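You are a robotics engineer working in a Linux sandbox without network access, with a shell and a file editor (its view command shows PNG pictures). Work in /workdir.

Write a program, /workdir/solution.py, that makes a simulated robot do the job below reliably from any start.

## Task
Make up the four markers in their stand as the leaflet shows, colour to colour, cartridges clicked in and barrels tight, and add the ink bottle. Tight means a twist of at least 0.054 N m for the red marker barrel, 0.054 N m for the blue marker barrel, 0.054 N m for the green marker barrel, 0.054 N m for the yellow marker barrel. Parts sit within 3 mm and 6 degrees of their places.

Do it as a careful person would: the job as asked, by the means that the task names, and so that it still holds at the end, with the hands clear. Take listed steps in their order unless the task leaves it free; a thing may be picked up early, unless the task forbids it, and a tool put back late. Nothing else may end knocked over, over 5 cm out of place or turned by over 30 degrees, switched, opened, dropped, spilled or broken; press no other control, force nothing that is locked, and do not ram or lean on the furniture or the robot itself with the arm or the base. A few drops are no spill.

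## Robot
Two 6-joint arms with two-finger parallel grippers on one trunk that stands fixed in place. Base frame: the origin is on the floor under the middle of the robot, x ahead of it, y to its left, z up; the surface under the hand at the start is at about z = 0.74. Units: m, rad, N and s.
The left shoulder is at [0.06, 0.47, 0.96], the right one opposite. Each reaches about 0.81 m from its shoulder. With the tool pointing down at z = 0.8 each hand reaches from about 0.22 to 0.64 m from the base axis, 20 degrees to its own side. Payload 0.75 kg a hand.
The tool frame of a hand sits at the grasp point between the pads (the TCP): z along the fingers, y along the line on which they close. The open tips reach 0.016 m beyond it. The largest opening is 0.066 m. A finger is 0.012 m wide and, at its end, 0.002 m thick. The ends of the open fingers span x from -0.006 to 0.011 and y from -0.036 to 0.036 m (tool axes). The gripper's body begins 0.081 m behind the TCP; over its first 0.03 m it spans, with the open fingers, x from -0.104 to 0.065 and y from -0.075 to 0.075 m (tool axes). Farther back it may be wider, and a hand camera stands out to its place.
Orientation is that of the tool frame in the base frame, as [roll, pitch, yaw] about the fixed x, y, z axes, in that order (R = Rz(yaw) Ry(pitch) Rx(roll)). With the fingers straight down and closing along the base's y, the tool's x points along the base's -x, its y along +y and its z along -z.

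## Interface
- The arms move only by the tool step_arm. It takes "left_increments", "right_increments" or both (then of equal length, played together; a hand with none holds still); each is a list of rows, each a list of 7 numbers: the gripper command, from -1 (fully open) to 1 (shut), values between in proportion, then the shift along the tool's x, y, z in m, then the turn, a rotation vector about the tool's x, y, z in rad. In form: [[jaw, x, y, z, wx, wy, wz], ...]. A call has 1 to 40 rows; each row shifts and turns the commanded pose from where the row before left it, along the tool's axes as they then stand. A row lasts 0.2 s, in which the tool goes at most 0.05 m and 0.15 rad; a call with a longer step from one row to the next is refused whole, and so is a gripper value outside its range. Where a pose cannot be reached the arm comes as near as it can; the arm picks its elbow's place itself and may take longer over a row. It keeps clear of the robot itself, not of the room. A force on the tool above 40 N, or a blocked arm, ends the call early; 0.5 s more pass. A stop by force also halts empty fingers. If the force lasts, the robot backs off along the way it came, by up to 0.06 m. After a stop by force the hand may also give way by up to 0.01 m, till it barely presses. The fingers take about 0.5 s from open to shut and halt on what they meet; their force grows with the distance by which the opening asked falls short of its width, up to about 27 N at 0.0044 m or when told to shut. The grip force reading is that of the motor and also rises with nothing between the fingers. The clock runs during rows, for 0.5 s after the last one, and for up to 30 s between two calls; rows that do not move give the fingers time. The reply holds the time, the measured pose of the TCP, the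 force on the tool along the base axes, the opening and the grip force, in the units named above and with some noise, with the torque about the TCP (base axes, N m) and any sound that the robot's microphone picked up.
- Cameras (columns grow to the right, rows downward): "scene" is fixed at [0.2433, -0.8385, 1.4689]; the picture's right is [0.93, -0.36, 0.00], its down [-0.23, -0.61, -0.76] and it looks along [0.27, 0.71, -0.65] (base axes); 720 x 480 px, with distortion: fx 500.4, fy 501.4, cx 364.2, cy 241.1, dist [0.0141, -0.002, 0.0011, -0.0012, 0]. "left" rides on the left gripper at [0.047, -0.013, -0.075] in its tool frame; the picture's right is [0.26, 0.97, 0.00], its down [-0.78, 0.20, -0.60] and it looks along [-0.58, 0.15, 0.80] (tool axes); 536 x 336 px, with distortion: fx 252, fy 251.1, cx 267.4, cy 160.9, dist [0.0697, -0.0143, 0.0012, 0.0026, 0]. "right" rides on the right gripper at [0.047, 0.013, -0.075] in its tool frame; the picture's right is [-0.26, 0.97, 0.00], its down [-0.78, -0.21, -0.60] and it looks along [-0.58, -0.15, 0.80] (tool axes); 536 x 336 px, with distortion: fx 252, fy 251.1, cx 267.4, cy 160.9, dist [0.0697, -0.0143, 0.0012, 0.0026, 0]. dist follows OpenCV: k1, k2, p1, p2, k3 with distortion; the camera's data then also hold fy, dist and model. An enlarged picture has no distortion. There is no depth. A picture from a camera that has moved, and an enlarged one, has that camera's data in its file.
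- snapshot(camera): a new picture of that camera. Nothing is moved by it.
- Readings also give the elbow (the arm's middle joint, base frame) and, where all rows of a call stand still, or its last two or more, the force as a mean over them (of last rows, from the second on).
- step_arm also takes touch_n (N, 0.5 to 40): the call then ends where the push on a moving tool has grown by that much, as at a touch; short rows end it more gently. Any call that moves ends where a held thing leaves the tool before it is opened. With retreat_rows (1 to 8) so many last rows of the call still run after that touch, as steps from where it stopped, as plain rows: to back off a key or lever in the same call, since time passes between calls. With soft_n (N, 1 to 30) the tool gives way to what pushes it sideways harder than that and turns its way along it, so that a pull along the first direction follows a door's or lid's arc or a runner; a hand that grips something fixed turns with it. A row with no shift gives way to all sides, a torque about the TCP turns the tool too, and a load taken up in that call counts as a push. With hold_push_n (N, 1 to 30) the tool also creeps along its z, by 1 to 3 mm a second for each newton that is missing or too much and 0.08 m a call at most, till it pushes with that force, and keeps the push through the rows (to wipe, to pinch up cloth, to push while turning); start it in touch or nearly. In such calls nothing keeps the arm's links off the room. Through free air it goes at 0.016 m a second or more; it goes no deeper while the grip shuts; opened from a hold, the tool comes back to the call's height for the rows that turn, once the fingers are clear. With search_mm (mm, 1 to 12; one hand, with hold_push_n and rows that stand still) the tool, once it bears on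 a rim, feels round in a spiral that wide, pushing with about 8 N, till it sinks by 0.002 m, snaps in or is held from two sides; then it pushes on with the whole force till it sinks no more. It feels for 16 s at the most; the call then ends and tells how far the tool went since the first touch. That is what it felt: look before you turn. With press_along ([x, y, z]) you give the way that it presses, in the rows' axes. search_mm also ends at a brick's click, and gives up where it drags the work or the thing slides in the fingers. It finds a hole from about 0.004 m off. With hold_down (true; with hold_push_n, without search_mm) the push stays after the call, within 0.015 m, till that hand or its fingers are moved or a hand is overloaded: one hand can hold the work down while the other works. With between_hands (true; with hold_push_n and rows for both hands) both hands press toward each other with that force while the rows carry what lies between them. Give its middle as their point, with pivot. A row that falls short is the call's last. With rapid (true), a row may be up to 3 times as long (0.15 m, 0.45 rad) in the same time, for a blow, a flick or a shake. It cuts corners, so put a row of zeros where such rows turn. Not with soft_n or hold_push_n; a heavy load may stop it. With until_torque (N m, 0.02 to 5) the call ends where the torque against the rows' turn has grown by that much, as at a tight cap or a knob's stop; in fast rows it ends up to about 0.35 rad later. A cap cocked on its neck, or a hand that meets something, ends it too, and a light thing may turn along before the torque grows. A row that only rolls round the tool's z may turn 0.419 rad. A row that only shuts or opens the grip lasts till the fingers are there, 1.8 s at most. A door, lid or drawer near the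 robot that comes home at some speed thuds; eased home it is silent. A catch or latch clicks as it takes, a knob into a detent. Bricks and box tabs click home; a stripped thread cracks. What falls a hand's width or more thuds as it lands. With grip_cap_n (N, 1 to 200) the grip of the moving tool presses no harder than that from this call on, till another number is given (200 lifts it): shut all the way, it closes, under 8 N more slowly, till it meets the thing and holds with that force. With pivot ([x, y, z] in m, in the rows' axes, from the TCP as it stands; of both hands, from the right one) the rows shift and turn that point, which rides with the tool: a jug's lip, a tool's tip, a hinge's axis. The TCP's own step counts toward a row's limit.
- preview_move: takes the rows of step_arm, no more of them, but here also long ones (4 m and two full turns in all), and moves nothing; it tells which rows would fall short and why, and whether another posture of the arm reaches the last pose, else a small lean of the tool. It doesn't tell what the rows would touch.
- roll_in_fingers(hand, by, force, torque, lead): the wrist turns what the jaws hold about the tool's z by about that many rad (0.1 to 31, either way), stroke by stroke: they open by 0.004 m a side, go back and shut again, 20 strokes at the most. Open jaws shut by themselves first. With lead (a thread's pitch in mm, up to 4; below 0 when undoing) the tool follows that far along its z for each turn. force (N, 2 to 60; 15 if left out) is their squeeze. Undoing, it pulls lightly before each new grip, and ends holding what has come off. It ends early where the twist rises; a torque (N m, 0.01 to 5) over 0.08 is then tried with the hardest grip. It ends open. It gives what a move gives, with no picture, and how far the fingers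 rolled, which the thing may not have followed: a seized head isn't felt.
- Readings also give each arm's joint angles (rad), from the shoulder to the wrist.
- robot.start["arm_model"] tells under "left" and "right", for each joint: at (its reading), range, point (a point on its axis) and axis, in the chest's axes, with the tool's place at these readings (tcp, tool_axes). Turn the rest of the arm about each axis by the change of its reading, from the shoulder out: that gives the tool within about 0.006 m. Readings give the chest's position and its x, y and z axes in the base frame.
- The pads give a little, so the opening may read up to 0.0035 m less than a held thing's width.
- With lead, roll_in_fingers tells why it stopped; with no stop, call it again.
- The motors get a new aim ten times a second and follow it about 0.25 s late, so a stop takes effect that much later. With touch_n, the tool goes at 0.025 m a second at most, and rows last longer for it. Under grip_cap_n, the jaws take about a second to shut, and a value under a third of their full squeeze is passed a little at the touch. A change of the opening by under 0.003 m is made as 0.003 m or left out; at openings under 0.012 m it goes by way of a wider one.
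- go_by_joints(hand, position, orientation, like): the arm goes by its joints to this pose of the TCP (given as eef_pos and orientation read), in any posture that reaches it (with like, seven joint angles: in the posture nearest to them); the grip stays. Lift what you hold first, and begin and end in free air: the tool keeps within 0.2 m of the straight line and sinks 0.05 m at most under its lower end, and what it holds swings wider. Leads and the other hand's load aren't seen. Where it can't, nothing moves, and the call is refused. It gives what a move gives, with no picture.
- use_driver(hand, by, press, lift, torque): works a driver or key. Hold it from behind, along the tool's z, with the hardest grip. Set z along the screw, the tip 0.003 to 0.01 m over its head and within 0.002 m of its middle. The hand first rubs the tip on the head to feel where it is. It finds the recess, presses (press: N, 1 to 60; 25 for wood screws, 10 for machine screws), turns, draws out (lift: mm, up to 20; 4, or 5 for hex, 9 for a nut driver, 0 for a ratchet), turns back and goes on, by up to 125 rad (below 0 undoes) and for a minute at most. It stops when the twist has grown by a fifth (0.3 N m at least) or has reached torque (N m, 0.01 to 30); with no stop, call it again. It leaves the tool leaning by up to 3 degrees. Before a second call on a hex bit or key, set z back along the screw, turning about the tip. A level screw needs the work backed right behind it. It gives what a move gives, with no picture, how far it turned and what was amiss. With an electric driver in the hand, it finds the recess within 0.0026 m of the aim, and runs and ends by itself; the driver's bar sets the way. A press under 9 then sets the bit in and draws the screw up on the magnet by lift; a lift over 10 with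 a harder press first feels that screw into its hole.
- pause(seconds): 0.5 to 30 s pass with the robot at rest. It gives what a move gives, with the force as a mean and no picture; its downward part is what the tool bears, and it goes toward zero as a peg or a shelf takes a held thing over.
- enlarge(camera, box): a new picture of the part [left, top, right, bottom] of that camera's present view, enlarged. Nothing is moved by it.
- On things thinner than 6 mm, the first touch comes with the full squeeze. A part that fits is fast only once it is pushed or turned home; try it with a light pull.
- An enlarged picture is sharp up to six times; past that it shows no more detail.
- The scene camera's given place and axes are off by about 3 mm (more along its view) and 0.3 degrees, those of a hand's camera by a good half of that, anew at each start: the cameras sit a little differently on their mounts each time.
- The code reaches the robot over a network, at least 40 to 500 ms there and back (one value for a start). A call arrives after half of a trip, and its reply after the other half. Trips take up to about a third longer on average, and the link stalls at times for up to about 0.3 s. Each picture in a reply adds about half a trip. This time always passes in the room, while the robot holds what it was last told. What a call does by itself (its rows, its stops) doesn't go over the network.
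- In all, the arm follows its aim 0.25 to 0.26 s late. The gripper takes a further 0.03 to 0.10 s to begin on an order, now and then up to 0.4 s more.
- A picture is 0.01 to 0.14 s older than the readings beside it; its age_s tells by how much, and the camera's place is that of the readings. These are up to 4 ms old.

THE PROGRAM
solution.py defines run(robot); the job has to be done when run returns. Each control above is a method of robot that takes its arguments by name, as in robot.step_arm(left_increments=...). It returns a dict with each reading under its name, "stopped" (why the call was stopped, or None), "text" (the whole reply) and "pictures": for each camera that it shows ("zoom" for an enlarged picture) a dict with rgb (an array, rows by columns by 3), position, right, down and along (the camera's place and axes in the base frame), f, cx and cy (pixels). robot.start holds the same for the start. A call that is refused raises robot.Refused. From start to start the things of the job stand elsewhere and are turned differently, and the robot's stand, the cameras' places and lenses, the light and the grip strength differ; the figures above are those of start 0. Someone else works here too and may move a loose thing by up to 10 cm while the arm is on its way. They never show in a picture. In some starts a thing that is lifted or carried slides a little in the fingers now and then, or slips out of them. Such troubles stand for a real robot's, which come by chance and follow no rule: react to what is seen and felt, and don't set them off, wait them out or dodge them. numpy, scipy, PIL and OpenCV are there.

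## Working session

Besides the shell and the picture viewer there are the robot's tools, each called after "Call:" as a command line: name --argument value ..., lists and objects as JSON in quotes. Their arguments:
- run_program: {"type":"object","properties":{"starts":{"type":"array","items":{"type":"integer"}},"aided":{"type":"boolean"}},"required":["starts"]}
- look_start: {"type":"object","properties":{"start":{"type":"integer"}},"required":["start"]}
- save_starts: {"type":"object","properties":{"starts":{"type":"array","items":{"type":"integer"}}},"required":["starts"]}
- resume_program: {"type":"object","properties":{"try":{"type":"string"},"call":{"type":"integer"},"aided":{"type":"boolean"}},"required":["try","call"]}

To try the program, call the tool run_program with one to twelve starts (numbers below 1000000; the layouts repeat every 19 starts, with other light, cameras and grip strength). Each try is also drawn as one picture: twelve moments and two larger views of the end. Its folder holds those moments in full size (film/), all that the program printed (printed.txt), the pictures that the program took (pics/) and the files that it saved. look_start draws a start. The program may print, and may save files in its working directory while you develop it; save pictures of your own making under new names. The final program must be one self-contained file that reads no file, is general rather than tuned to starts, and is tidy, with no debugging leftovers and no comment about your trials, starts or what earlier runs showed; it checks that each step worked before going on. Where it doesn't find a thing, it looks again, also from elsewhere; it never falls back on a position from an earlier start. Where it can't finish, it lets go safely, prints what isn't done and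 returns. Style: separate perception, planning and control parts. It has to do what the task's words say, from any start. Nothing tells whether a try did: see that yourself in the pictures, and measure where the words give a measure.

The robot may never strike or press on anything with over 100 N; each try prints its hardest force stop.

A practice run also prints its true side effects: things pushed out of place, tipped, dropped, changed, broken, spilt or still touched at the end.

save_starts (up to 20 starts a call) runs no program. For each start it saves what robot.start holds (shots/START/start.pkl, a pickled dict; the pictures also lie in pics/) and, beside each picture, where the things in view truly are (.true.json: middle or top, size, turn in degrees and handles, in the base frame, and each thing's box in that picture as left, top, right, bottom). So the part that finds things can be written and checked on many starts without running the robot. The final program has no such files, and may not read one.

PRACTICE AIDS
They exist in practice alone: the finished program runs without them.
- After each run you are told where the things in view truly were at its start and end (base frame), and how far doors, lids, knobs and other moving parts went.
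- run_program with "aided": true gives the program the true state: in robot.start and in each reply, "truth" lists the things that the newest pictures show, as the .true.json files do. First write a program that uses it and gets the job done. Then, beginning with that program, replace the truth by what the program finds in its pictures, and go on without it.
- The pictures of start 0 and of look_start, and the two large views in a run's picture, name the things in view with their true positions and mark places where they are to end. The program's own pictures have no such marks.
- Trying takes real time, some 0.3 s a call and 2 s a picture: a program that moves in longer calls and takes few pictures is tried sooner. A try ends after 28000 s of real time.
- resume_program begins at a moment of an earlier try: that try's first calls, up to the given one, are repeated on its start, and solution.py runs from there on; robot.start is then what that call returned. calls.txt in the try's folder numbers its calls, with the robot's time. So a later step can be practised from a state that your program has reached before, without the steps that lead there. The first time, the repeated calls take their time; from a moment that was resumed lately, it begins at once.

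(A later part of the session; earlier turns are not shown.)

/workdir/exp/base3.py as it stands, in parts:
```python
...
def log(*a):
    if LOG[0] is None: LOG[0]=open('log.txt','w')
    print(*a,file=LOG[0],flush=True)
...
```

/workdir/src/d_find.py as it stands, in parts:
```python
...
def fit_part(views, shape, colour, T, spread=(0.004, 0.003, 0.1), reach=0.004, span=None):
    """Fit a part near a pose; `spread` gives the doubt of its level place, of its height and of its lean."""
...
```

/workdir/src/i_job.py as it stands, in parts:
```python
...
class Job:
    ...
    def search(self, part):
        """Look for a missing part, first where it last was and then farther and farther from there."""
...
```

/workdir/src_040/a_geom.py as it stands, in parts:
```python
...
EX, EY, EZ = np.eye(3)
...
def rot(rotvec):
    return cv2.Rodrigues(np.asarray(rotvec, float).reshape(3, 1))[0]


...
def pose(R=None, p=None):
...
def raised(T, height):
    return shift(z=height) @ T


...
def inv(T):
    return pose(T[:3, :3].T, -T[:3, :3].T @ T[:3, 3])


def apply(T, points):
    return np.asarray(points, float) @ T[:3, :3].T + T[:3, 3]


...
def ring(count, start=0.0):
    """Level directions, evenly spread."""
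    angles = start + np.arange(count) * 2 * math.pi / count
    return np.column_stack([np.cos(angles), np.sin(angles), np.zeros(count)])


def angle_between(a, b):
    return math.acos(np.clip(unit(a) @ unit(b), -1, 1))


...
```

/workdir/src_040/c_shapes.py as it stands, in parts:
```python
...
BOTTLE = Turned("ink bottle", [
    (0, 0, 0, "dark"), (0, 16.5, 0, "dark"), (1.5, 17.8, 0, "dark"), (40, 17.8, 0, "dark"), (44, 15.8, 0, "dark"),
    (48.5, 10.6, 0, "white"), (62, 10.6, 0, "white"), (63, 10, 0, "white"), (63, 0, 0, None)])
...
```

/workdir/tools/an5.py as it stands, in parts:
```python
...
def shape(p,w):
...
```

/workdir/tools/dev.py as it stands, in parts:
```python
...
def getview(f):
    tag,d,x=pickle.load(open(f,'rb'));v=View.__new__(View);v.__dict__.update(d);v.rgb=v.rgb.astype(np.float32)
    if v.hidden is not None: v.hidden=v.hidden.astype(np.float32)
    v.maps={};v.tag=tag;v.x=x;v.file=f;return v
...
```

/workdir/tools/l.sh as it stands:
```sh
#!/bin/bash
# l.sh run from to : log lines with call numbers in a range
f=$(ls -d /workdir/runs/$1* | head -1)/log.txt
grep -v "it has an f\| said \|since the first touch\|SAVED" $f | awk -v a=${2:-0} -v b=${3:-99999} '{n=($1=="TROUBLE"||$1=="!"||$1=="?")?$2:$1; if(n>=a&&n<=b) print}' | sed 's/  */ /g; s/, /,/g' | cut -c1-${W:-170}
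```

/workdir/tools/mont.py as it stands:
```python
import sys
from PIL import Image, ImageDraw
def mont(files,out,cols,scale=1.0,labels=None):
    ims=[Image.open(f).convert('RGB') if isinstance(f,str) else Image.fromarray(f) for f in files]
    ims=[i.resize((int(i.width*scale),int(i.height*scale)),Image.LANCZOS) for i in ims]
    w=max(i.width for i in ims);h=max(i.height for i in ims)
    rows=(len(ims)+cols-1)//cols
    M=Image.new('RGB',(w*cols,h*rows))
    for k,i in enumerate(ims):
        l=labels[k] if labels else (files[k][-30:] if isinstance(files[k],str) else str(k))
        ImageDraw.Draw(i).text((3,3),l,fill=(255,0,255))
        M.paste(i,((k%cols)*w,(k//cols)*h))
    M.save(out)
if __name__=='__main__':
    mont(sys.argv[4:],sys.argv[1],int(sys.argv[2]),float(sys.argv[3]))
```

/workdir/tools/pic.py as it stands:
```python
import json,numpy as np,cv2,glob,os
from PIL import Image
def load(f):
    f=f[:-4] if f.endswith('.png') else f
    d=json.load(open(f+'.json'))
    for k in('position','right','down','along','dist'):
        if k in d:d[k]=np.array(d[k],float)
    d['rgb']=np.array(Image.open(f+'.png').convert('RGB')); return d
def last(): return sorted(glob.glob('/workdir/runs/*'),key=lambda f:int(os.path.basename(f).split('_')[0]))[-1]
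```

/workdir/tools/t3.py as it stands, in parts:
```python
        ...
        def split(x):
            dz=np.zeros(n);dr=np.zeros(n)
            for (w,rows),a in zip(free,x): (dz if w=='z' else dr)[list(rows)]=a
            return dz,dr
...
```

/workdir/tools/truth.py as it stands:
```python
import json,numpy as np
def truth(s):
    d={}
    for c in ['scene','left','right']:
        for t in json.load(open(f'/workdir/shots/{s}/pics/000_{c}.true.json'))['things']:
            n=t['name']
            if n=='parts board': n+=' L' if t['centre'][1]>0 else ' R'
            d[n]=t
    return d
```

```bash
cd /workdir; W=190 tools/l.sh 044_start0 130 400 | grep -v " probe \| held \| stand v\| search " | head -70
```

```text
 132 meet v32 ([0.8,0.7,-0.6,-0.4,0.0,-0.2],0.93,66) ([0.368,0.012,0.875],-25.0,27)
 134 meet v33 ([0.2,-0.1,0.2,-0.1,-0.4,-0.1],0.93,68) ([0.368,0.012,0.875],-25.0,27)
 139 received r [-0.5,0.2,-0.8] lag [1,19,-14,-5,9,5] w 0.0152
 321 seat v56 ([0.1,0.1,-0.5,0.0,0.4,-0.7],0.97,88) ([-0.0,0.0,-0.5],0.0,0)
321 done green nib unit ([-0.0,0.0,-0.5],0.0,0) 495.2 cpu 44
 325 inspect v57 ([-3.3,-1.8,2.0,0.8,0.7,-2.4],0.83,132) ([0.335,0.198,0.748],1.0,90)
TROUBLE 325 trouble there is no room to take the red nib unit ['advance','fetch']
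 331 locate v58 ([-0.1,-0.1,-0.1,1.6,-0.3,0.0],0.99,393) (([0.435,-0.066,0.76],-28.0,0),array([ 0.4382,-0.065 ,-0.4786]))
TROUBLE 331 trouble there is no way to take the red nib unit ['advance','fetch']
 336 locate v59 ([0.1,-0.3,0.2,1.6,-0.3,0.0],0.99,391) (([0.435,-0.066,0.76],-28.0,0),array([ 0.4381,-0.0653,-0.4786]))
 342 stock red nib unit 0.45 [0.337 0.198 0.746] lying [ 2. 0. -2.]
TROUBLE 342 trouble there is no way to take the red nib unit ['advance','fetch']
 347 locate v62 ([-0.1,0.2,-0.1,1.5,-0.3,-0.0],0.99,396) (([0.435,-0.066,0.76],-28.0,0),array([ 0.4382,-0.065 ,-0.4789]))
 352 stock red nib unit 0.46 [0.337 0.199 0.746] lying [ 2. 1. -2.]
TROUBLE 352 trouble there is no way to take the red nib unit ['advance','fetch']
 357 locate v65 ([-0.1,-0.1,-0.1,1.5,-0.2,0.0],0.99,396) (([0.435,-0.066,0.76],-28.0,0),array([ 0.4381,-0.0651,-0.4788]))
 362 stock red nib unit 0.43 [0.338 0.199 0.746] lying [ 3. 1. -2.]
TROUBLE 362 trouble there is no way to take the red nib unit ['advance','fetch']
 367 locate v68 ([0.1,-0.0,-0.1,1.5,-0.2,0.0],0.99,393) (([0.435,-0.066,0.76],-28.0,0),array([ 0.4382,-0.0651,-0.4786]))
 372 stock red nib unit 0.45 [0.337 0.199 0.746] lying [ 2. 1. -2.]
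TROUBLE 372 trouble there is no way to take the red nib unit ['advance','fetch']
 377 locate v71 ([0.1,0.1,0.2,1.7,-0.3,-0.0],0.99,389) (([0.435,-0.066,0.76],-28.0,0),array([ 0.4384,-0.0651,-0.4791]))
 382 stock red nib unit 0.45 [0.337 0.199 0.746] lying [ 2. 1. -2.]
TROUBLE 382 trouble there is no way to take the red nib unit ['advance','fetch']
 387 locate v74 ([-0.1,0.1,0.2,1.6,-0.3,0.0],1.0,389) (([0.435,-0.066,0.76],-28.0,0),array([ 0.4383,-0.065 ,-0.4788]))
 391 inspect v75 ([0.9,-1.2,-1.8,-0.5,-0.3,0.0],1.0,58) ([0.561,0.116,0.779],-90.0,0)
391 pick green ink cartridge L merit 1.91 tilt 25 open 25 670.9
```

```bash
cd /workdir; cat tools/mm.py; python tools/mm.py 044_start0:57,61,60; W=170 tools/l.sh 044_start0 100 131; W=170 tools/l.sh 044_start0 0 100 | grep "stock.*nib"
```

```text
exec(open('/workdir/tools/dev.py').read())
ims=[]
for a in sys.argv[1:]:
    r,ns=a.split(':')
    for n in ns.split(','):
        v=getview(glob.glob(f'/workdir/runs/{r}/view_{int(n):03d}_*.pkl')[0])
        K={k.kind:k for k in(NIB,CARTRIDGE,BARREL,BOTTLE)}.get(v.x.get('kind'));T=v.x.get('T')
        im=u8(v) if T is None or os.environ.get('RAW') else draw(v,(lambda e:K.outline(e,v.x['colour'])) if K else stand_outline,T)
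        im=cv2.resize(im,(536,336),interpolation=cv2.INTER_AREA);cv2.putText(im,f'{r[4:]} {n} {v.tag}',(4,14),0,.5,(255,0,255),1);ims.append(im)
mont(ims,'v/a.png',min(3,len(ims)),float(os.environ.get('SC',.8)))
 103 drag l [-1.6,0.1,2.0] lag [37,-6,13,16,10,7] w 0.0
 103 force [-2.8382 -0.3915 -4. ] 
 110 locate v28 ([-2.1,7.6,0.0,1.7,-0.1,2.1],0.98,382) (([0.435,-0.066,0.76],-28.0,0),array([ 0.4387,-0.0651,-0.4776]))
 113 inspect v29 ([0.1,-1.8,0.8,0.4,-0.4,1.3],0.91,142) ([0.474,0.299,0.756],130.0,90)
113 pick green nib unit L merit 1.99 tilt 0 open 35 239.8
 123 take l [1.5,-1.2,0.5] lag [-1,13,11,0,-2,-4] w 0.036
 124 shut l [1.6,-1.2,0.3] lag [0,13,10,0,1,-3] w 0.0177
 125 lifted l [1.7,-1.2,0.2] lag [-1,-24,0,2,1,-1] w 0.0177
 126 held v30 ([-3.2,-0.2,0.6,0.1,2.8,-0.1],0.81,114) ([0.478,0.296,0.796],133.0,90)
 128 held v31 ([0.1,0.0,-0.0,0.1,-0.1,-0.1],0.89,126) ([0.367,0.013,0.875],-24.0,27)
 59 stock green nib unit 0.61 [0.475 0.3 0.756] lying [1. 1. 0.]
 59 stock blue nib unit 0.58 [0.476 0.162 0.756] lying [3. 1. 0.]
 59 stock red nib unit 0.45 [0.34 0.2 0.748] lying [5. 2. 0.]
 59 stock yellow nib unit 0.4 [0.333 0.255 0.748] lying [2. 1. 0.]
```

View /workdir/v/a.png

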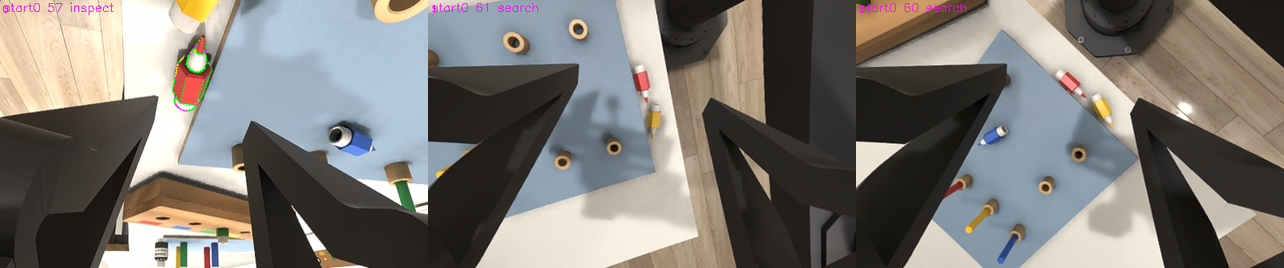

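```bash
cd /workdir; W=190 tools/l.sh 044_start2 880 950 | grep -v " search " | head -40;  W=190 tools/l.sh 044_start2 315 345 | head -20
```

```text
 880 held v137 ([-0.0,-0.2,-0.3,0.7,0.2,-0.0],0.97,92) ([0.449,-0.067,0.851],-86.0,2)
 882 stand v138 ([-1.4,0.1,1.2,-0.1,0.1,0.1],0.97,142) 
 889 probe l [1.5,-1.7,21.2] lag [0,-5,6,-5,3,2] w 0.0084
 891 held v139 ([0.1,-0.1,-0.4,0.9,0.1,-0.0],0.86,82) ([0.45,-0.067,0.867],-86.0,3)
 893 stand v140 ([0.2,-0.1,1.6,-0.1,0.3,0.1],0.94,126) 
 902 probe l [1.4,-1.0,5.3] lag [1,34,5,-8,6,2] w 0.0084
 911 stand v141 ([1.1,0.5,0.2,0.0,-0.2,0.0],0.84,206) 
 912 seat v142 ([-0.1,0.3,8.8,0.7,-0.0,-0.0],0.2,23) ([26.2,-26.2,-38.0],9.0,90)
 915 stand v143 ([-0.3,0.2,0.3,-0.0,0.0,-0.2],0.92,306) 
 916 seat v144 ([-0.5,-0.0,-2.4,-1.6,0.6,-0.0],0.27,23) ([26.2,-26.2,-38.0],9.0,90)
 918 stand v145 ([0.1,-0.7,0.1,0.1,0.1,0.2],0.87,258) 
 919 seat v146 ([-0.4,0.1,8.1,-0.3,-0.2,-0.0],0.15,17) ([26.2,-26.2,-38.0],9.0,90)
TROUBLE 919 trouble the green ink cartridge doesn't show in its seat ['advance','deliver','check_seat']
 925 locate v147 ([-0.2,0.4,0.2,1.6,-0.2,-0.1],0.93,372) (([0.45,-0.07,0.76],-48.0,0),array([ 0.4449,-0.0712,-0.8444]))
 929 stock green ink cartridge 0.48 [ 0.443 -0.109 0.783] lying [-5. -2. -2.]
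TROUBLE 929 trouble there is no way to take the green ink cartridge ['advance','fetch']
 934 locate v150 ([-0.1,0.2,0.0,1.7,-0.1,0.0],0.93,369) (([0.45,-0.07,0.76],-48.0,0),array([ 0.4449,-0.071 ,-0.8441]))
 938 stock green ink cartridge 0.46 [ 0.443 -0.109 0.783] lying [-5. -2. -2.]
TROUBLE 938 trouble there is no way to take the green ink cartridge ['advance','fetch']
 943 locate v153 ([0.4,-0.1,0.3,1.7,-0.2,-0.0],0.93,374) (([0.45,-0.07,0.76],-48.0,0),array([ 0.4451,-0.0713,-0.8445]))
 947 stock green ink cartridge 0.47 [ 0.444 -0.109 0.783] lying [-4. -2. -2.]
TROUBLE 947 trouble there is no way to take the green ink cartridge ['advance','fetch']
 315 probe r [1.0,0.5,4.7] lag [-2,24,5,1,-4,-3] w 0.0151
 322 stand v57 ([0.4,0.4,0.3,0.0,0.0,-0.2],0.99,387) 
 323 seat v58 ([-0.3,-0.3,-0.0,-0.1,-0.8,-0.3],0.92,85) ([0.0,0.0,-0.5],0.0,0)
323 done green nib unit ([0.0,0.0,-0.5],0.0,0) 505.4 cpu 43
TROUBLE 323 trouble there is no way to take the red nib unit ['advance','fetch']
 329 locate v59 ([-1.1,-0.4,0.2,1.7,-0.1,0.0],1.0,427) (([0.45,-0.07,0.76],-48.0,0),array([ 0.4452,-0.071 ,-0.8447]))
 335 board [ 0.4003 0.2949 -0.0262] [ 0.4003 0.2949 -0.0265]
 339 stock red nib unit 0.51 [0.393 0.309 0.756] lying [-5. -1. 0.]
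 342 inspect v62 ([-0.3,0.6,0.2,1.1,-0.2,-0.3],0.92,146) ([0.398,0.31,0.756],87.0,90)
342 pick red nib unit L merit 1.76 tilt 10 open 30 543.5
```

```bash
cd /workdir; python tools/mm.py 044_start2:139,141,147,148,149,62
```

```text
(no output)
```

View /workdir/v/a.png

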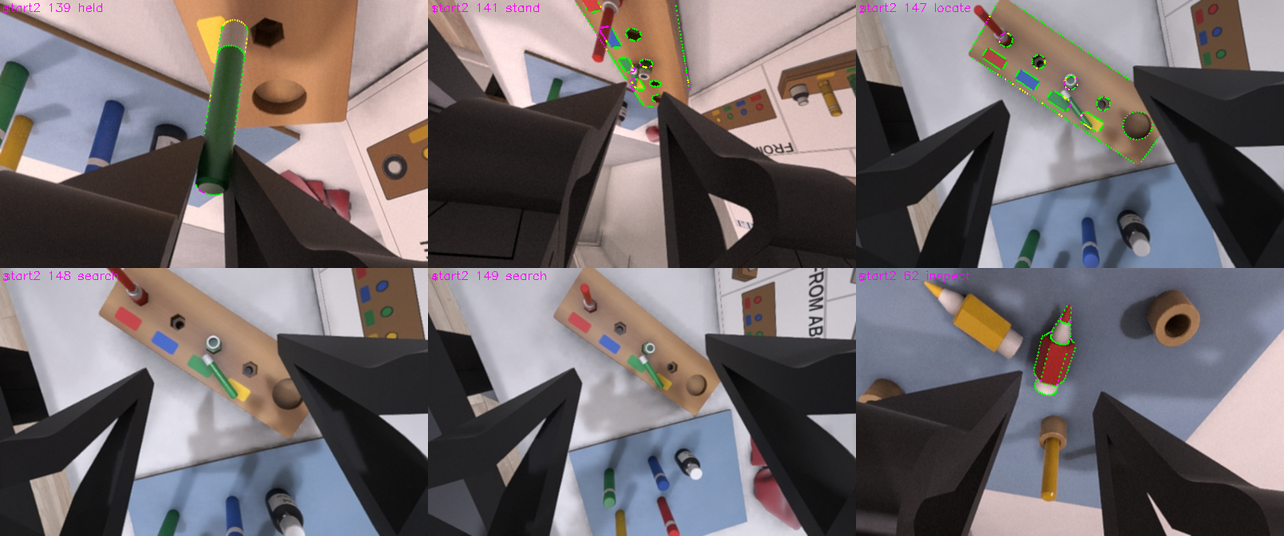

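```bash
cd /workdir; grep -B14 "done ink bottle (\[-4.0\|done ink bottle (\[3.6" runs/044_*/log.txt runs/040_*/log.txt | grep -v SAVED | sed 's/runs.//; s/.log.txt//; s/, /,/g' | cut -c1-150
```

```text
040_start1-  1325 lifted r [0.5,0.1,-0.1] lag [-1,-22,-4,3,1,-1] w 0.0197
040_start1-  1326 held v184 ([0.7,0.3,0.6,-0.0,-0.8,-0.0],0.85,74) ([0.52,-0.402,0.82],159.0,1)
040_start1-  1328 stand v185 ([-1.1,-1.1,1.3,-0.0,-0.1,-0.1],0.99,39) 
040_start1-  1330 held v186 ([-0.1,1.1,-0.1,1.2,0.1,-0.0],0.78,68) ([0.525,-0.095,0.826],-94.0,0)
040_start1-  1332 stand v187 ([-0.1,-0.4,0.4,-0.0,-0.0,0.0],1.0,30) 
040_start1-  1333 align r [-0.4,-0.3,-2.8] lag [2,-29,8,-1,-5,2] w 0.0197
040_start1-  1333 align r [-0.4,-0.3,-2.8] lag [2,-29,8,-1,-5,2] w 0.0197
040_start1-  1334 lower r [0.6,0.9,17.4] lag [2,-26,12,-2,-8,-1] w 0.0197
040_start1-  1335 press r [-2.0,-1.1,10.4] lag [-1,35,-1,11,15,-1] w 0.0197
040_start1-  1336 press r [-7.4,-2.8,2.6] lag [0,25,6,1,6,1] w 0.0195
040_start1-  1337 press r [-8.4,-3.2,0.9] lag [0,34,6,9,14,-1] w 0.0197
040_start1-  1338 press r [-8.7,-3.2,0.8] lag [0,33,14,8,9,1] w 0.0197
040_start1-  1343 stand v188 ([0.0,0.7,1.1,0.1,0.4,-0.1],0.99,159) 
040_start1-  1344 seat v189 ([-0.4,0.1,0.9,2.1,-3.2,0.0],0.78,29) ([-4.0,-0.8,2.5],-30.0,10)
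040_start1:1344 done ink bottle ([-4.0,-0.8,2.5],-30.0,10) 2174.3 cpu 104
--
040_start11-  1636 align r [-0.1,-0.4,2.1] lag [5,-19,8,5,0,4] w 0.0196
040_start11-  1636 align r [-0.1,-0.4,2.1] lag [5,-19,8,5,0,4] w 0.0196
040_start11-  1637 lower r [-2.9,-0.1,17.7] lag [5,-17,-2,-3,4,6] w 0.0196
040_start11-  1638 lower r [-2.7,0.4,16.2] lag [4,-17,7,-3,-6,5] w 0.0196
040_start11-  1639 lower r [-1.7,0.9,13.4] lag [5,-13,4,-3,0,6] w 0.0196
040_start11-  1640 press r [-1.4,-3.7,8.1] lag [5,33,3,-6,14,1] w 0.0196
040_start11-  1641 press r [-3.8,-6.5,1.7] lag [1,23,7,-8,11,3] w 0.0196
040_start11-  1642 press r [-3.9,-6.7,1.4] lag [0,30,14,-9,8,0] w 0.0196
040_start11-  1647 stand v235 ([0.4,-0.5,0.8,-0.1,-0.1,0.5],0.94,47) 
040_start11-  1648 seat v236 ([-0.1,-0.3,5.3,-1.5,3.8,-0.0],0.62,57) ([3.6,0.5,2.5],-20.0,9)
040_start11-  1651 stand v237 ([0.3,1.0,-0.6,-0.2,0.0,-0.4],0.97,217) 
040_start11-  1652 seat v238 ([-0.0,-0.0,-0.2,-0.4,1.0,0.0],0.23,21) ([3.6,0.5,2.5],-20.0,9)
040_start11-  1654 stand v239 ([-0.1,0.2,-0.8,-0.1,-0.1,-0.2],0.94,196) 
040_start11-  1655 seat v240 ([-0.9,-0.7,1.3,-1.4,8.6,0.0],0.89,83) ([3.6,0.5,2.5],-20.0,9)
040_start11:1655 done ink bottle ([3.6,0.5,2.5],-20.0,9) 2609.1 cpu 126
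```

```bash
cd /workdir; W=170 tools/l.sh 044_start7 60 275 | grep -v " search \| stock \| stand v\| meet " | head -90
```

```text
 61 front 0.30400000000000016 0.7297466967842552
61 stroke R red [-0.175 -0.01 0. ] lean 0 to [ 0.3668 -0.1844 0.9774]
 67 down r [-0.7,-0.3,0.7] lag [-3,20,5,2,-3,-5] w 0.0
 86 drag r [-1.7,0.3,1.7] lag [4,-3,19,-4,3,5] w 0.0
 86 force [-2.749 -2.0297 -4. ] 
 93 locate v27 ([-0.6,-8.1,-0.7,-0.3,-0.3,-3.7],0.97,394) (([0.367,-0.194,0.76],52.0,0),array([ 0.3732,-0.1894,0.9128]))
93 stroke R side [-0.16 -0. -0.02] [0.03 0.095 0. ] lean 10 to [ 0.4202 -0.109 0.7509]
 99 down r [0.1,-0.4,-0.4] lag [4,12,8,2,-5,3] w 0.0
 ! 102 stopped in row 2 (right hand) the force on the tool passed its limit at 41 N (the readings are from after the stop); the commanded pose is now the measured one
 102 drag r [-37.9,-94.2,-1.4] lag [0,13,7,0,1,-1] w 0.0
 102 force [ 0.4672 1.9062 -0. ] 
 109 locate v28 ([-85.6,-25.6,0.2,1.2,-0.4,8.6],0.98,441) (([0.369,-0.191,0.76],51.0,0),array([ 0.375 ,-0.1861,0.9009]))
109 stroke R side [-0.16 0.02 -0.02] [0.031 0.095 0. ] lean 20 to [ 0.4253 -0.1154 0.6803]
 114 down r [1.6,1.8,1.2] lag [0,14,1,7,-11,-7] w 0.0
 ! 117 stopped in row 2 (right hand) the force on the tool passed its limit at 40 N (the readings are from after the stop); the commanded pose is now the measured one
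 117 drag r [-38.1,-84.4,1.6] lag [0,15,6,0,2,-1] w 0.0
 117 force [ 0.6658 1.2706 -0. ] 
 124 locate v29 ([-74.2,-21.4,0.2,1.3,-0.3,10.6],0.98,434) (([0.375,-0.184,0.76],49.0,0),array([ 0.3811,-0.1787,0.8649]))
124 stroke R side [-0.16 0. -0.02] [0.03 0.082 0. ] lean 10 to [ 0.4254 -0.1099 0.7266]
 128 down r [1.8,-0.5,-0.5] lag [-1,11,10,11,-1,-15] w 0.0
 ! 131 stopped in row 2 (right hand) the force on the tool passed its limit at 45 N (the readings are from after the stop); the commanded pose is now the measured one
 131 drag r [-37.1,-80.0,-0.1] lag [0,14,6,-2,2,1] w 0.0
 131 force [ 0.8002 1.6974 -0. ] 
 138 locate v30 ([-75.4,-21.1,0.0,1.4,-0.4,7.4],0.97,429) (([0.377,-0.181,0.76],48.0,0),array([ 0.383 ,-0.1757,0.8557]))
138 stroke R side [-0.16 0.02 -0.02] [0.031 0.082 0. ] lean 10 to [ 0.4298 -0.1153 0.6668]
 142 down r [-0.2,0.1,-0.6] lag [-2,11,6,1,-6,0] w 0.0004
 ! 147 stopped in row 2 (right hand) the force on the tool passed its limit at 40 N (the readings are from after the stop); the commanded pose is now the measured one
 147 drag r [-29.7,-57.0,0.9] lag [0,15,6,-1,1,-1] w 0.0
 147 force [ 2.6386 2.2599 -0. ] 
 154 locate v31 ([-49.2,-14.4,-0.0,1.5,-0.2,7.7],0.98,433) (([0.394,-0.162,0.76],45.0,0),array([ 0.4 ,-0.157 ,0.8003]))
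154 stroke R side [-0.16 0.02 -0.02] [0.026 0.057 0. ] lean 10 to [ 0.4357 -0.1148 0.671 ]
 158 down r [-0.9,0.4,0.7] lag [2,16,9,-3,-8,4] w 0.0
 ! 161 stopped in row 2 (right hand) the force on the tool passed its limit at 49 N (the readings are from after the stop); the commanded pose is now the measured one
 161 drag r [-34.3,-55.1,0.5] lag [0,16,6,-1,2,-1] w 0.0
 161 force [ 0.7257 1.62 -0. ] 
 168 locate v32 ([-53.2,-10.1,-0.5,-0.6,-0.6,7.0],0.98,424) (([0.394,-0.161,0.76],45.0,0),array([ 0.4004,-0.1557,0.7929]))
168 stroke R red [0.013 0.048 0. ] lean 10 to [ 0.4205 -0.1154 0.6872]
 172 down r [-0.6,-0.0,-0.7] lag [-3,13,8,1,-6,-3] w 0.0
 ! 175 stopped in row 2 (right hand) the force on the tool passed its limit at 49 N (the readings are from after the stop); the commanded pose is now the measured one
 175 drag r [-12.6,-41.9,-2.3] lag [0,17,6,-1,2,-1] w 0.0
 175 force [ 1.9159 3.3206 -4. ] 
 182 locate v33 ([-40.1,-17.6,0.2,-1.1,-0.3,5.8],0.97,332) (([0.394,-0.16,0.76],44.0,0),array([ 0.4006,-0.1545,0.7888]))
182 stroke R recess [0.032 0.019 0. ] lean 20 to [ 0.4303 -0.1328 0.7519]
 186 down r [-2.4,-0.8,-0.3] lag [3,19,-6,-2,-6,2] w 0.0
 ! 190 stopped in row 2 (right hand) the force on the tool passed its limit at 40 N (the readings are from after the stop); the commanded pose is now the measured one
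 190 drag r [-20.4,-9.2,-0.9] lag [0,26,7,-2,2,0] w 0.0
 190 force [ 3.0629 2.5239 -4. ] 
 197 locate v34 ([-22.7,2.4,-0.9,-0.9,-0.3,1.3],0.98,423) (([0.406,-0.152,0.76],44.0,0),array([ 0.4121,-0.1466,0.7749]))
 202 inspect v35 ([-0.5,-1.8,-0.1,1.5,-0.1,0.9],0.86,129) ([0.358,0.22,0.756],-113.0,90)
202 pick red nib unit L merit 2.1 tilt 20 open 35 408.9
 213 take l [0.9,-0.7,5.3] lag [-1,1,7,1,0,3] w 0.0352
TROUBLE 213 trouble the fingers didn't get to the red nib unit ['advance','fetch','take']
 218 locate v36 ([0.0,0.5,0.6,0.1,0.0,0.0],0.98,381) (([0.406,-0.152,0.76],44.0,0),array([ 0.4117,-0.1462,0.7754]))
218 stroke R red [-0.009 0.036 0. ] lean 10 to [ 0.4116 -0.1201 0.6434]
 222 down r [-0.1,0.7,0.6] lag [-5,17,7,7,-6,-10] w 0.0
 ! 225 stopped in row 2 (right hand) the force on the tool passed its limit at 40 N (the readings are from after the stop); the commanded pose is now the measured one
 225 drag r [5.9,-23.0,-1.2] lag [0,19,6,-2,1,2] w 0.0
 225 force [ 1.1921 3.5681 -4. ] 
 232 locate v37 ([-10.1,-14.1,0.1,-0.4,-0.1,5.9],0.98,368) (([0.406,-0.143,0.76],42.0,0),array([ 0.412 ,-0.1375,0.7463]))
232 stroke R side [-0. -0.07 -0.02] [-0.01 0.023 0. ] lean 10 to [ 0.4016 -0.1151 0.7688]
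 236 down r [-0.2,-0.7,-1.1] lag [3,15,7,-2,-7,1] w 0.0
 242 drag r [3.7,1.8,3.9] lag [30,-13,2,17,7,8] w 0.0
 242 force [-2.9055 0.162 -0. ] 
 249 locate v38 ([-3.3,0.3,-1.1,-0.9,-0.1,2.8],0.99,432) (([0.393,-0.122,0.76],46.0,0),array([ 0.399 ,-0.1172,0.8171]))
 254 inspect v39 ([-0.2,3.7,2.7,-5.6,-1.0,-1.3],0.92,145) ([0.354,0.087,0.756],150.0,90)
254 pick green nib unit L merit 2.2 tilt 20 open 35 503.3
 264 take l [-0.1,0.4,0.1] lag [-4,19,-3,-3,1,-3] w 0.0352
 265 shut l [1.0,0.5,0.0] lag [-2,18,-2,-4,3,0] w 0.0
 266 lifted l [-1.2,1.2,-2.2] lag [-1,-25,-5,-1,3,-1] w 0.0
TROUBLE 266 trouble the green nib unit isn't in the fingers ['advance','fetch','check_held']
 271 locate v40 ([-0.3,0.2,0.7,0.3,0.2,0.0],0.98,389) (([0.393,-0.122,0.76],46.0,0),array([ 0.3986,-0.1172,0.8179]))
```

```bash
cd /workdir; W=170 tools/l.sh 044_start7 271 300 | grep -v " search " | head -12; W=170 tools/l.sh 044_start1 335 375 | head -20;  W=170 tools/l.sh 044_start0 1060 1100 | head -30
```

```text
 271 locate v40 ([-0.3,0.2,0.7,0.3,0.2,0.0],0.98,389) (([0.393,-0.122,0.76],46.0,0),array([ 0.3986,-0.1172,0.8179]))
 277 board [0.5098 0.157 0.079 ] [0.5097 0.1555 0.0837]
 281 stock green nib unit 0.57 [0.399 0.17 0.753] lying [ 2. 5. -3.]
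 284 inspect v43 ([0.1,0.4,-0.2,1.7,-0.1,0.2],0.88,132) ([0.358,0.22,0.756],-113.0,90)
284 pick red nib unit L merit 2.2 tilt 20 open 35 553.0
 295 take l [-0.8,0.8,-1.1] lag [2,20,4,4,-1,-4] w 0.0348
 296 shut l [-1.1,0.7,-1.4] lag [2,19,4,3,-2,-3] w 0.0174
 297 lifted l [1.4,-0.4,0.6] lag [1,-19,-6,0,4,1] w 0.0174
 298 held v44 ([-0.2,0.8,0.5,1.1,-0.2,-0.7],0.92,122) ([0.359,0.22,0.797],-113.0,90)
 300 held v45 ([-0.1,-0.1,0.0,-0.0,0.2,0.1],0.88,118) ([0.364,0.01,0.879],-3.0,34)
 336 inspect v58 ([-0.4,-0.4,0.1,0.3,1.2,-0.2],0.93,149) ([0.445,0.357,0.756],1.0,90)
336 pick red nib unit L merit 2.2 tilt 20 open 35 492.3
 351 take l [-1.5,-0.4,-0.9] lag [1,19,6,6,-4,-2] w 0.0347
 352 shut l [-1.4,-0.7,-1.0] lag [1,18,6,2,-4,2] w 0.0176
 353 lifted l [-2.6,0.5,-1.1] lag [0,-17,-1,-1,5,0] w 0.0176
 354 held v59 ([-2.0,0.4,0.2,0.0,1.4,0.3],0.86,114) ([0.441,0.357,0.795],2.0,90)
 ! 355 stopped in row 4 (left hand) the held thing left the tool; the commanded pose is now the measured one
TROUBLE 355 trouble the left arm was stopped on its way ['advance','deliver','receive','go','swing']
 363 locate v60 ([-0.2,1.3,0.6,2.6,-0.1,0.4],0.97,390) (([0.422,-0.099,0.76],2.0,0),array([ 0.4268,-0.0969,0.0459]))
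 369 board [0.5084 0.3584 0.009 ] [0.5082 0.3587 0.0098]
 373 stock red nib unit 0.52 [0.434 0.332 0.756] lying [2. 3. 0.]
 1065 take r [-0.8,-0.3,-0.3] lag [3,14,9,0,-14,7] w 0.035
 1066 shut r [0.7,-0.3,-0.1] lag [3,15,7,1,-5,6] w 0.0177
 1067 lifted r [-0.6,0.2,0.1] lag [2,-15,-24,2,15,6] w 0.0177
 1068 held v159 ([0.6,0.5,-1.4,1.0,0.3,-0.0],0.89,92) ([0.636,-0.459,0.803],-12.0,90)
 1071 stand v160 ([0.0,0.0,0.0,0.0,0.0,0.0],0.0,0) 
TROUBLE 1071 trouble the stand isn't where it was ['advance','deliver','insert','insert','approach_seat','view_stand','stand_in']
 1076 locate v161 ([0.0,0.1,-0.4,0.9,0.2,-0.0],0.99,202) (([0.435,-0.066,0.76],-28.0,0),array([ 0.4385,-0.0651,-0.4758]))
 1078 stand v162 ([0.0,0.0,0.0,0.0,0.0,0.0],0.0,0) 
TROUBLE 1078 trouble the stand isn't where it was ['advance','deliver','insert','insert','approach_seat','view_stand','stand_in']
 1083 locate v163 ([0.5,0.0,-0.1,0.6,0.3,-0.0],0.98,190) (([0.435,-0.066,0.76],-28.0,0),array([ 0.439 ,-0.0653,-0.4758]))
 1085 stand v164 ([0.0,0.0,0.0,0.0,0.0,0.0],0.0,0) 
TROUBLE 1085 trouble the stand isn't where it was ['advance','deliver','insert','insert','approach_seat','view_stand','stand_in']
 1090 locate v165 ([-0.4,0.0,-0.0,1.0,0.2,-0.0],1.0,202) (([0.435,-0.066,0.76],-28.0,0),array([ 0.4386,-0.0651,-0.476 ]))
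```

```bash
cd /workdir; W=170 tools/l.sh 044_start10 1193 1800 | grep -v " search \| stand v\| meet \| probe \| held \| locate " | head -60
```

```text
TROUBLE 1299 trouble the yellow marker barrel didn't go in ['advance','deliver','insert','insert']
 1323 stock yellow marker barrel 0.61 [ 0.604 -0.569 0.749] lying [-7. -3. -0.]
 1326 inspect v193 ([-0.3,-0.1,1.3,1.2,-0.7,-0.0],0.86,129) ([0.611,-0.566,0.749],-27.0,90)
1326 pick yellow marker barrel R merit 1.53 tilt 0 open 35 1901.8
 1338 take r [-2.4,-0.3,0.7] lag [4,27,-24,-8,6,-3] w 0.0348
 1339 shut r [-1.3,-0.7,0.8] lag [4,24,-18,-9,5,3] w 0.0177
 1340 lifted r [0.7,-0.9,-0.1] lag [4,-18,-24,-4,13,2] w 0.0177
 1354 received l [0.2,-1.0,0.8] lag [4,20,-2,-2,-9,5] w 0.0177
TROUBLE 1467 trouble the yellow marker barrel didn't go in ['advance','deliver','insert','insert']
TROUBLE 1594 trouble the yellow marker barrel didn't go in ['advance','deliver','insert','insert']
TROUBLE 1731 trouble the yellow marker barrel didn't go in ['advance','deliver','insert','insert']
 1752 stock yellow marker barrel 0.4 [0.569 0.495 0.748] lying [-2. -2. -1.]
 1756 inspect v255 ([-0.0,-1.5,0.2,0.9,-0.7,-0.0],0.99,146) ([0.571,0.497,0.749],23.0,90)
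1756 pick yellow marker barrel L merit 2.32 tilt 20 open 35 2536.3
 1768 take l [0.2,0.9,5.3] lag [3,-10,11,-8,-6,0] w 0.0348
TROUBLE 1768 trouble the fingers didn't get to the yellow marker barrel ['advance','fetch','take']
 1776 inspect v257 ([-5.5,3.1,-2.4,-0.1,0.4,-0.0],0.92,110) ([0.308,-0.442,0.779],-5.0,0)
1776 pick ink bottle R merit 2.52 tilt 20 open 37 2569.1
 1784 take r [-0.3,-0.3,0.2] lag [-7,7,8,1,-1,-17] w 0.0378
 1785 shut r [-0.5,-0.4,0.0] lag [-7,6,7,1,-1,-16] w 0.0195
 1786 lifted r [-1.5,0.4,-0.8] lag [-5,-14,-6,-6,1,-6] w 0.0195
```

```bash
cd /workdir; python tools/mm.py 044_start0:159,160,161 044_start10:193,255 040_start1:189
```

```text
(no output)
```

View /workdir/v/a.png

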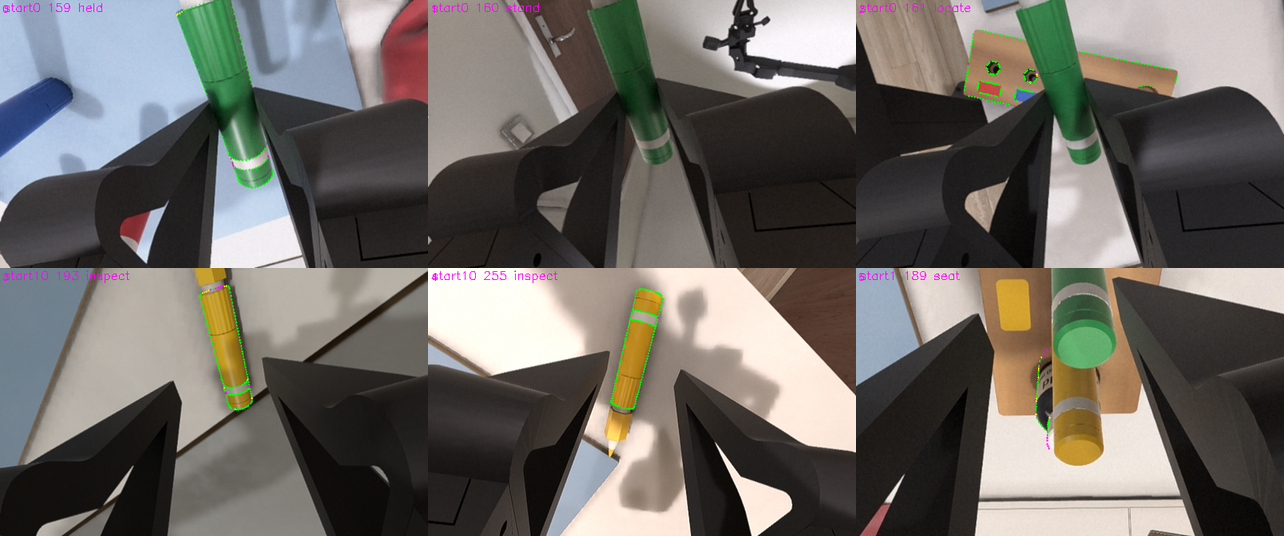

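```bash
cd /workdir; cat > tools/t24.py <<'E'
import re,sys
exec(open('/workdir/tools/dev.py').read())
for d in sorted(glob.glob('/workdir/runs/04[04]_*')):
    L={int(l.split()[2][1:]):l for l in open(d+'/log.txt') if ' seat v' in l}
    for n,l in L.items():
        v=getview(f'{d}/view_{n:03d}_seat.pkl')
        if v.x['kind']!='ink bottle': continue
        seat=v.x['prior'];shape=BOTTLE
        guesses=[raised(seat,up) for up in (0,.005,.011)]+[seat@pose(rot(w*.16),EZ*.003) for w in ring(4)]
        fits=[fit_part([v],shape,None,T,(0.002,0.003,0.15),0.004,(0.013-(T[2,3]-seat[2,3]),1.0)) for T in guesses]
        f=max(fits,key=lambda fit:fit.support-.1*fit.rms)
        mid=EZ*shape.length/2
        print(d[-11:],n,((apply(inv(seat)@f.T,mid)-mid)*1e3).round(1),'tilt',round(math.degrees(angle_between(f.T[:3,2],EZ)),1),round(f.support,2),f.count,f.tried,'| old',re.search(r'\], ([\d.]+, \d+)\)',l)[1],'true',l.split(') (')[-1].strip())
E
python tools/t24.py
```

```text
/040_start0 198 [ 0.5  0.2 -1.5] tilt 0.4 0.71 65 92 | old 0.71, 65 true [0.4, -0.8, 0.5], -1.0, 0)
/040_start0 206 [ 0.3  0.2 -0.9] tilt 0.7 0.77 71 92 | old 0.77, 71 true [0.4, -0.8, 0.5], -1.0, 0)
/040_start1 189 [-1.2 -1.1 -0.1] tilt 3.4 0.78 28 36 | old 0.78, 29 true [-4.0, -0.8, 2.5], -30.0, 10)
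/040_start1 202 [-1.  -0.4  0.3] tilt 0.7 0.7 69 98 | old 0.7, 69 true [-0.6, 1.0, 0.5], -29.0, 0)
040_start11 236 [ 4.  -0.1  2. ] tilt 9.7 0.85 82 96 | old 0.62, 57 true [3.6, 0.5, 2.5], -20.0, 9)
040_start11 238 [4.  0.3 2. ] tilt 8.3 0.83 71 86 | old 0.23, 21 true [3.6, 0.5, 2.5], -20.0, 9)
040_start11 240 [3.6 0.1 0.8] tilt 9.3 0.89 83 93 | old 0.89, 83 true [3.6, 0.5, 2.5], -20.0, 9)
040_start11 248 [3.7 0.1 0.8] tilt 9.3 0.9 85 94 | old 0.94, 87 true [3.6, 0.5, 2.5], -20.0, 9)
040_start12 194 [-2.3 -0.8 11.5] tilt 4.9 0.21 22 104 | old 0.23, 23 true [4.3, 16.6, 0.5], 1.0, 56)
040_start12 196 [-1.7  7.7  2.6] tilt 13.9 0.28 26 94 | old 0.2, 18 true [4.3, 16.6, 0.5], 1.0, 56)
040_start12 198 [ 0.1 -5.8  2. ] tilt 10.2 0.3 21 69 | old 0.2, 21 true [4.3, 16.6, 0.5], 1.0, 56)
/040_start4 175 [ 0.6  0.6 -1.1] tilt 0.2 0.67 62 92 | old 0.67, 62 true [0.6, 0.2, 0.5], 17.0, 0)
/040_start4 185 [ 0.4 -0.5 -1.2] tilt 0.7 0.64 59 92 | old 0.65, 60 true [0.6, 0.2, 0.5], 17.0, 0)
/040_start7 276 [-0.   0.5 -1.1] tilt 0.7 0.71 65 92 | old 0.73, 72 true [0.2, 0.4, 0.5], 15.0, 1)
/040_start7 282 [ 0.2  0.4 -1.1] tilt 0.8 0.7 64 92 | old 0.66, 65 true [0.2, 0.4, 0.5], 15.0, 1)
/044_start0 197 [-0.3  0.1 -1.2] tilt 0.6 0.67 65 97 | old 0.67, 66 true [-0.9, 0.4, 0.5], -2.0, 0)
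/044_start1 190 [-0.7 -0.  -0.8] tilt 0.5 0.67 60 90 | old 0.65, 59 true [0.1, 0.3, 0.5], 14.0, 0)
044_start10 274 [0.4 0.2 0. ] tilt 0.7 0.85 79 93 | old 0.85, 79 true [0.1, 0.3, 0.5], -6.0, 0)
044_start11 180 [-0.4  0.5 -0.2] tilt 0.5 0.88 82 93 | old 0.87, 81 true [-0.6, 0.1, 0.5], 10.0, 0)
044_start12 189 [-2.5  0.1  2.9] tilt 3.5 0.82 41 50 | old 0.79, 38 true [0.6, -1.5, 0.5], 16.0, 0)
/044_start2 183 [ 0.1 -0.2 -0.9] tilt 0.5 0.94 91 97 | old 0.93, 85 true [0.2, -0.1, 0.5], 16.0, 0)
/044_start4 182 [-0.   0.  -1.8] tilt 0.0 0.71 65 92 | old 0.71, 65 true [-0.2, 0.6, 0.5], 15.0, 0)
/044_start7 195 [-0.3  0.6 -1.2] tilt 0.7 0.92 90 98 | old 0.9, 85 true [0.1, -0.4, 0.5], -4.0, 0)
```

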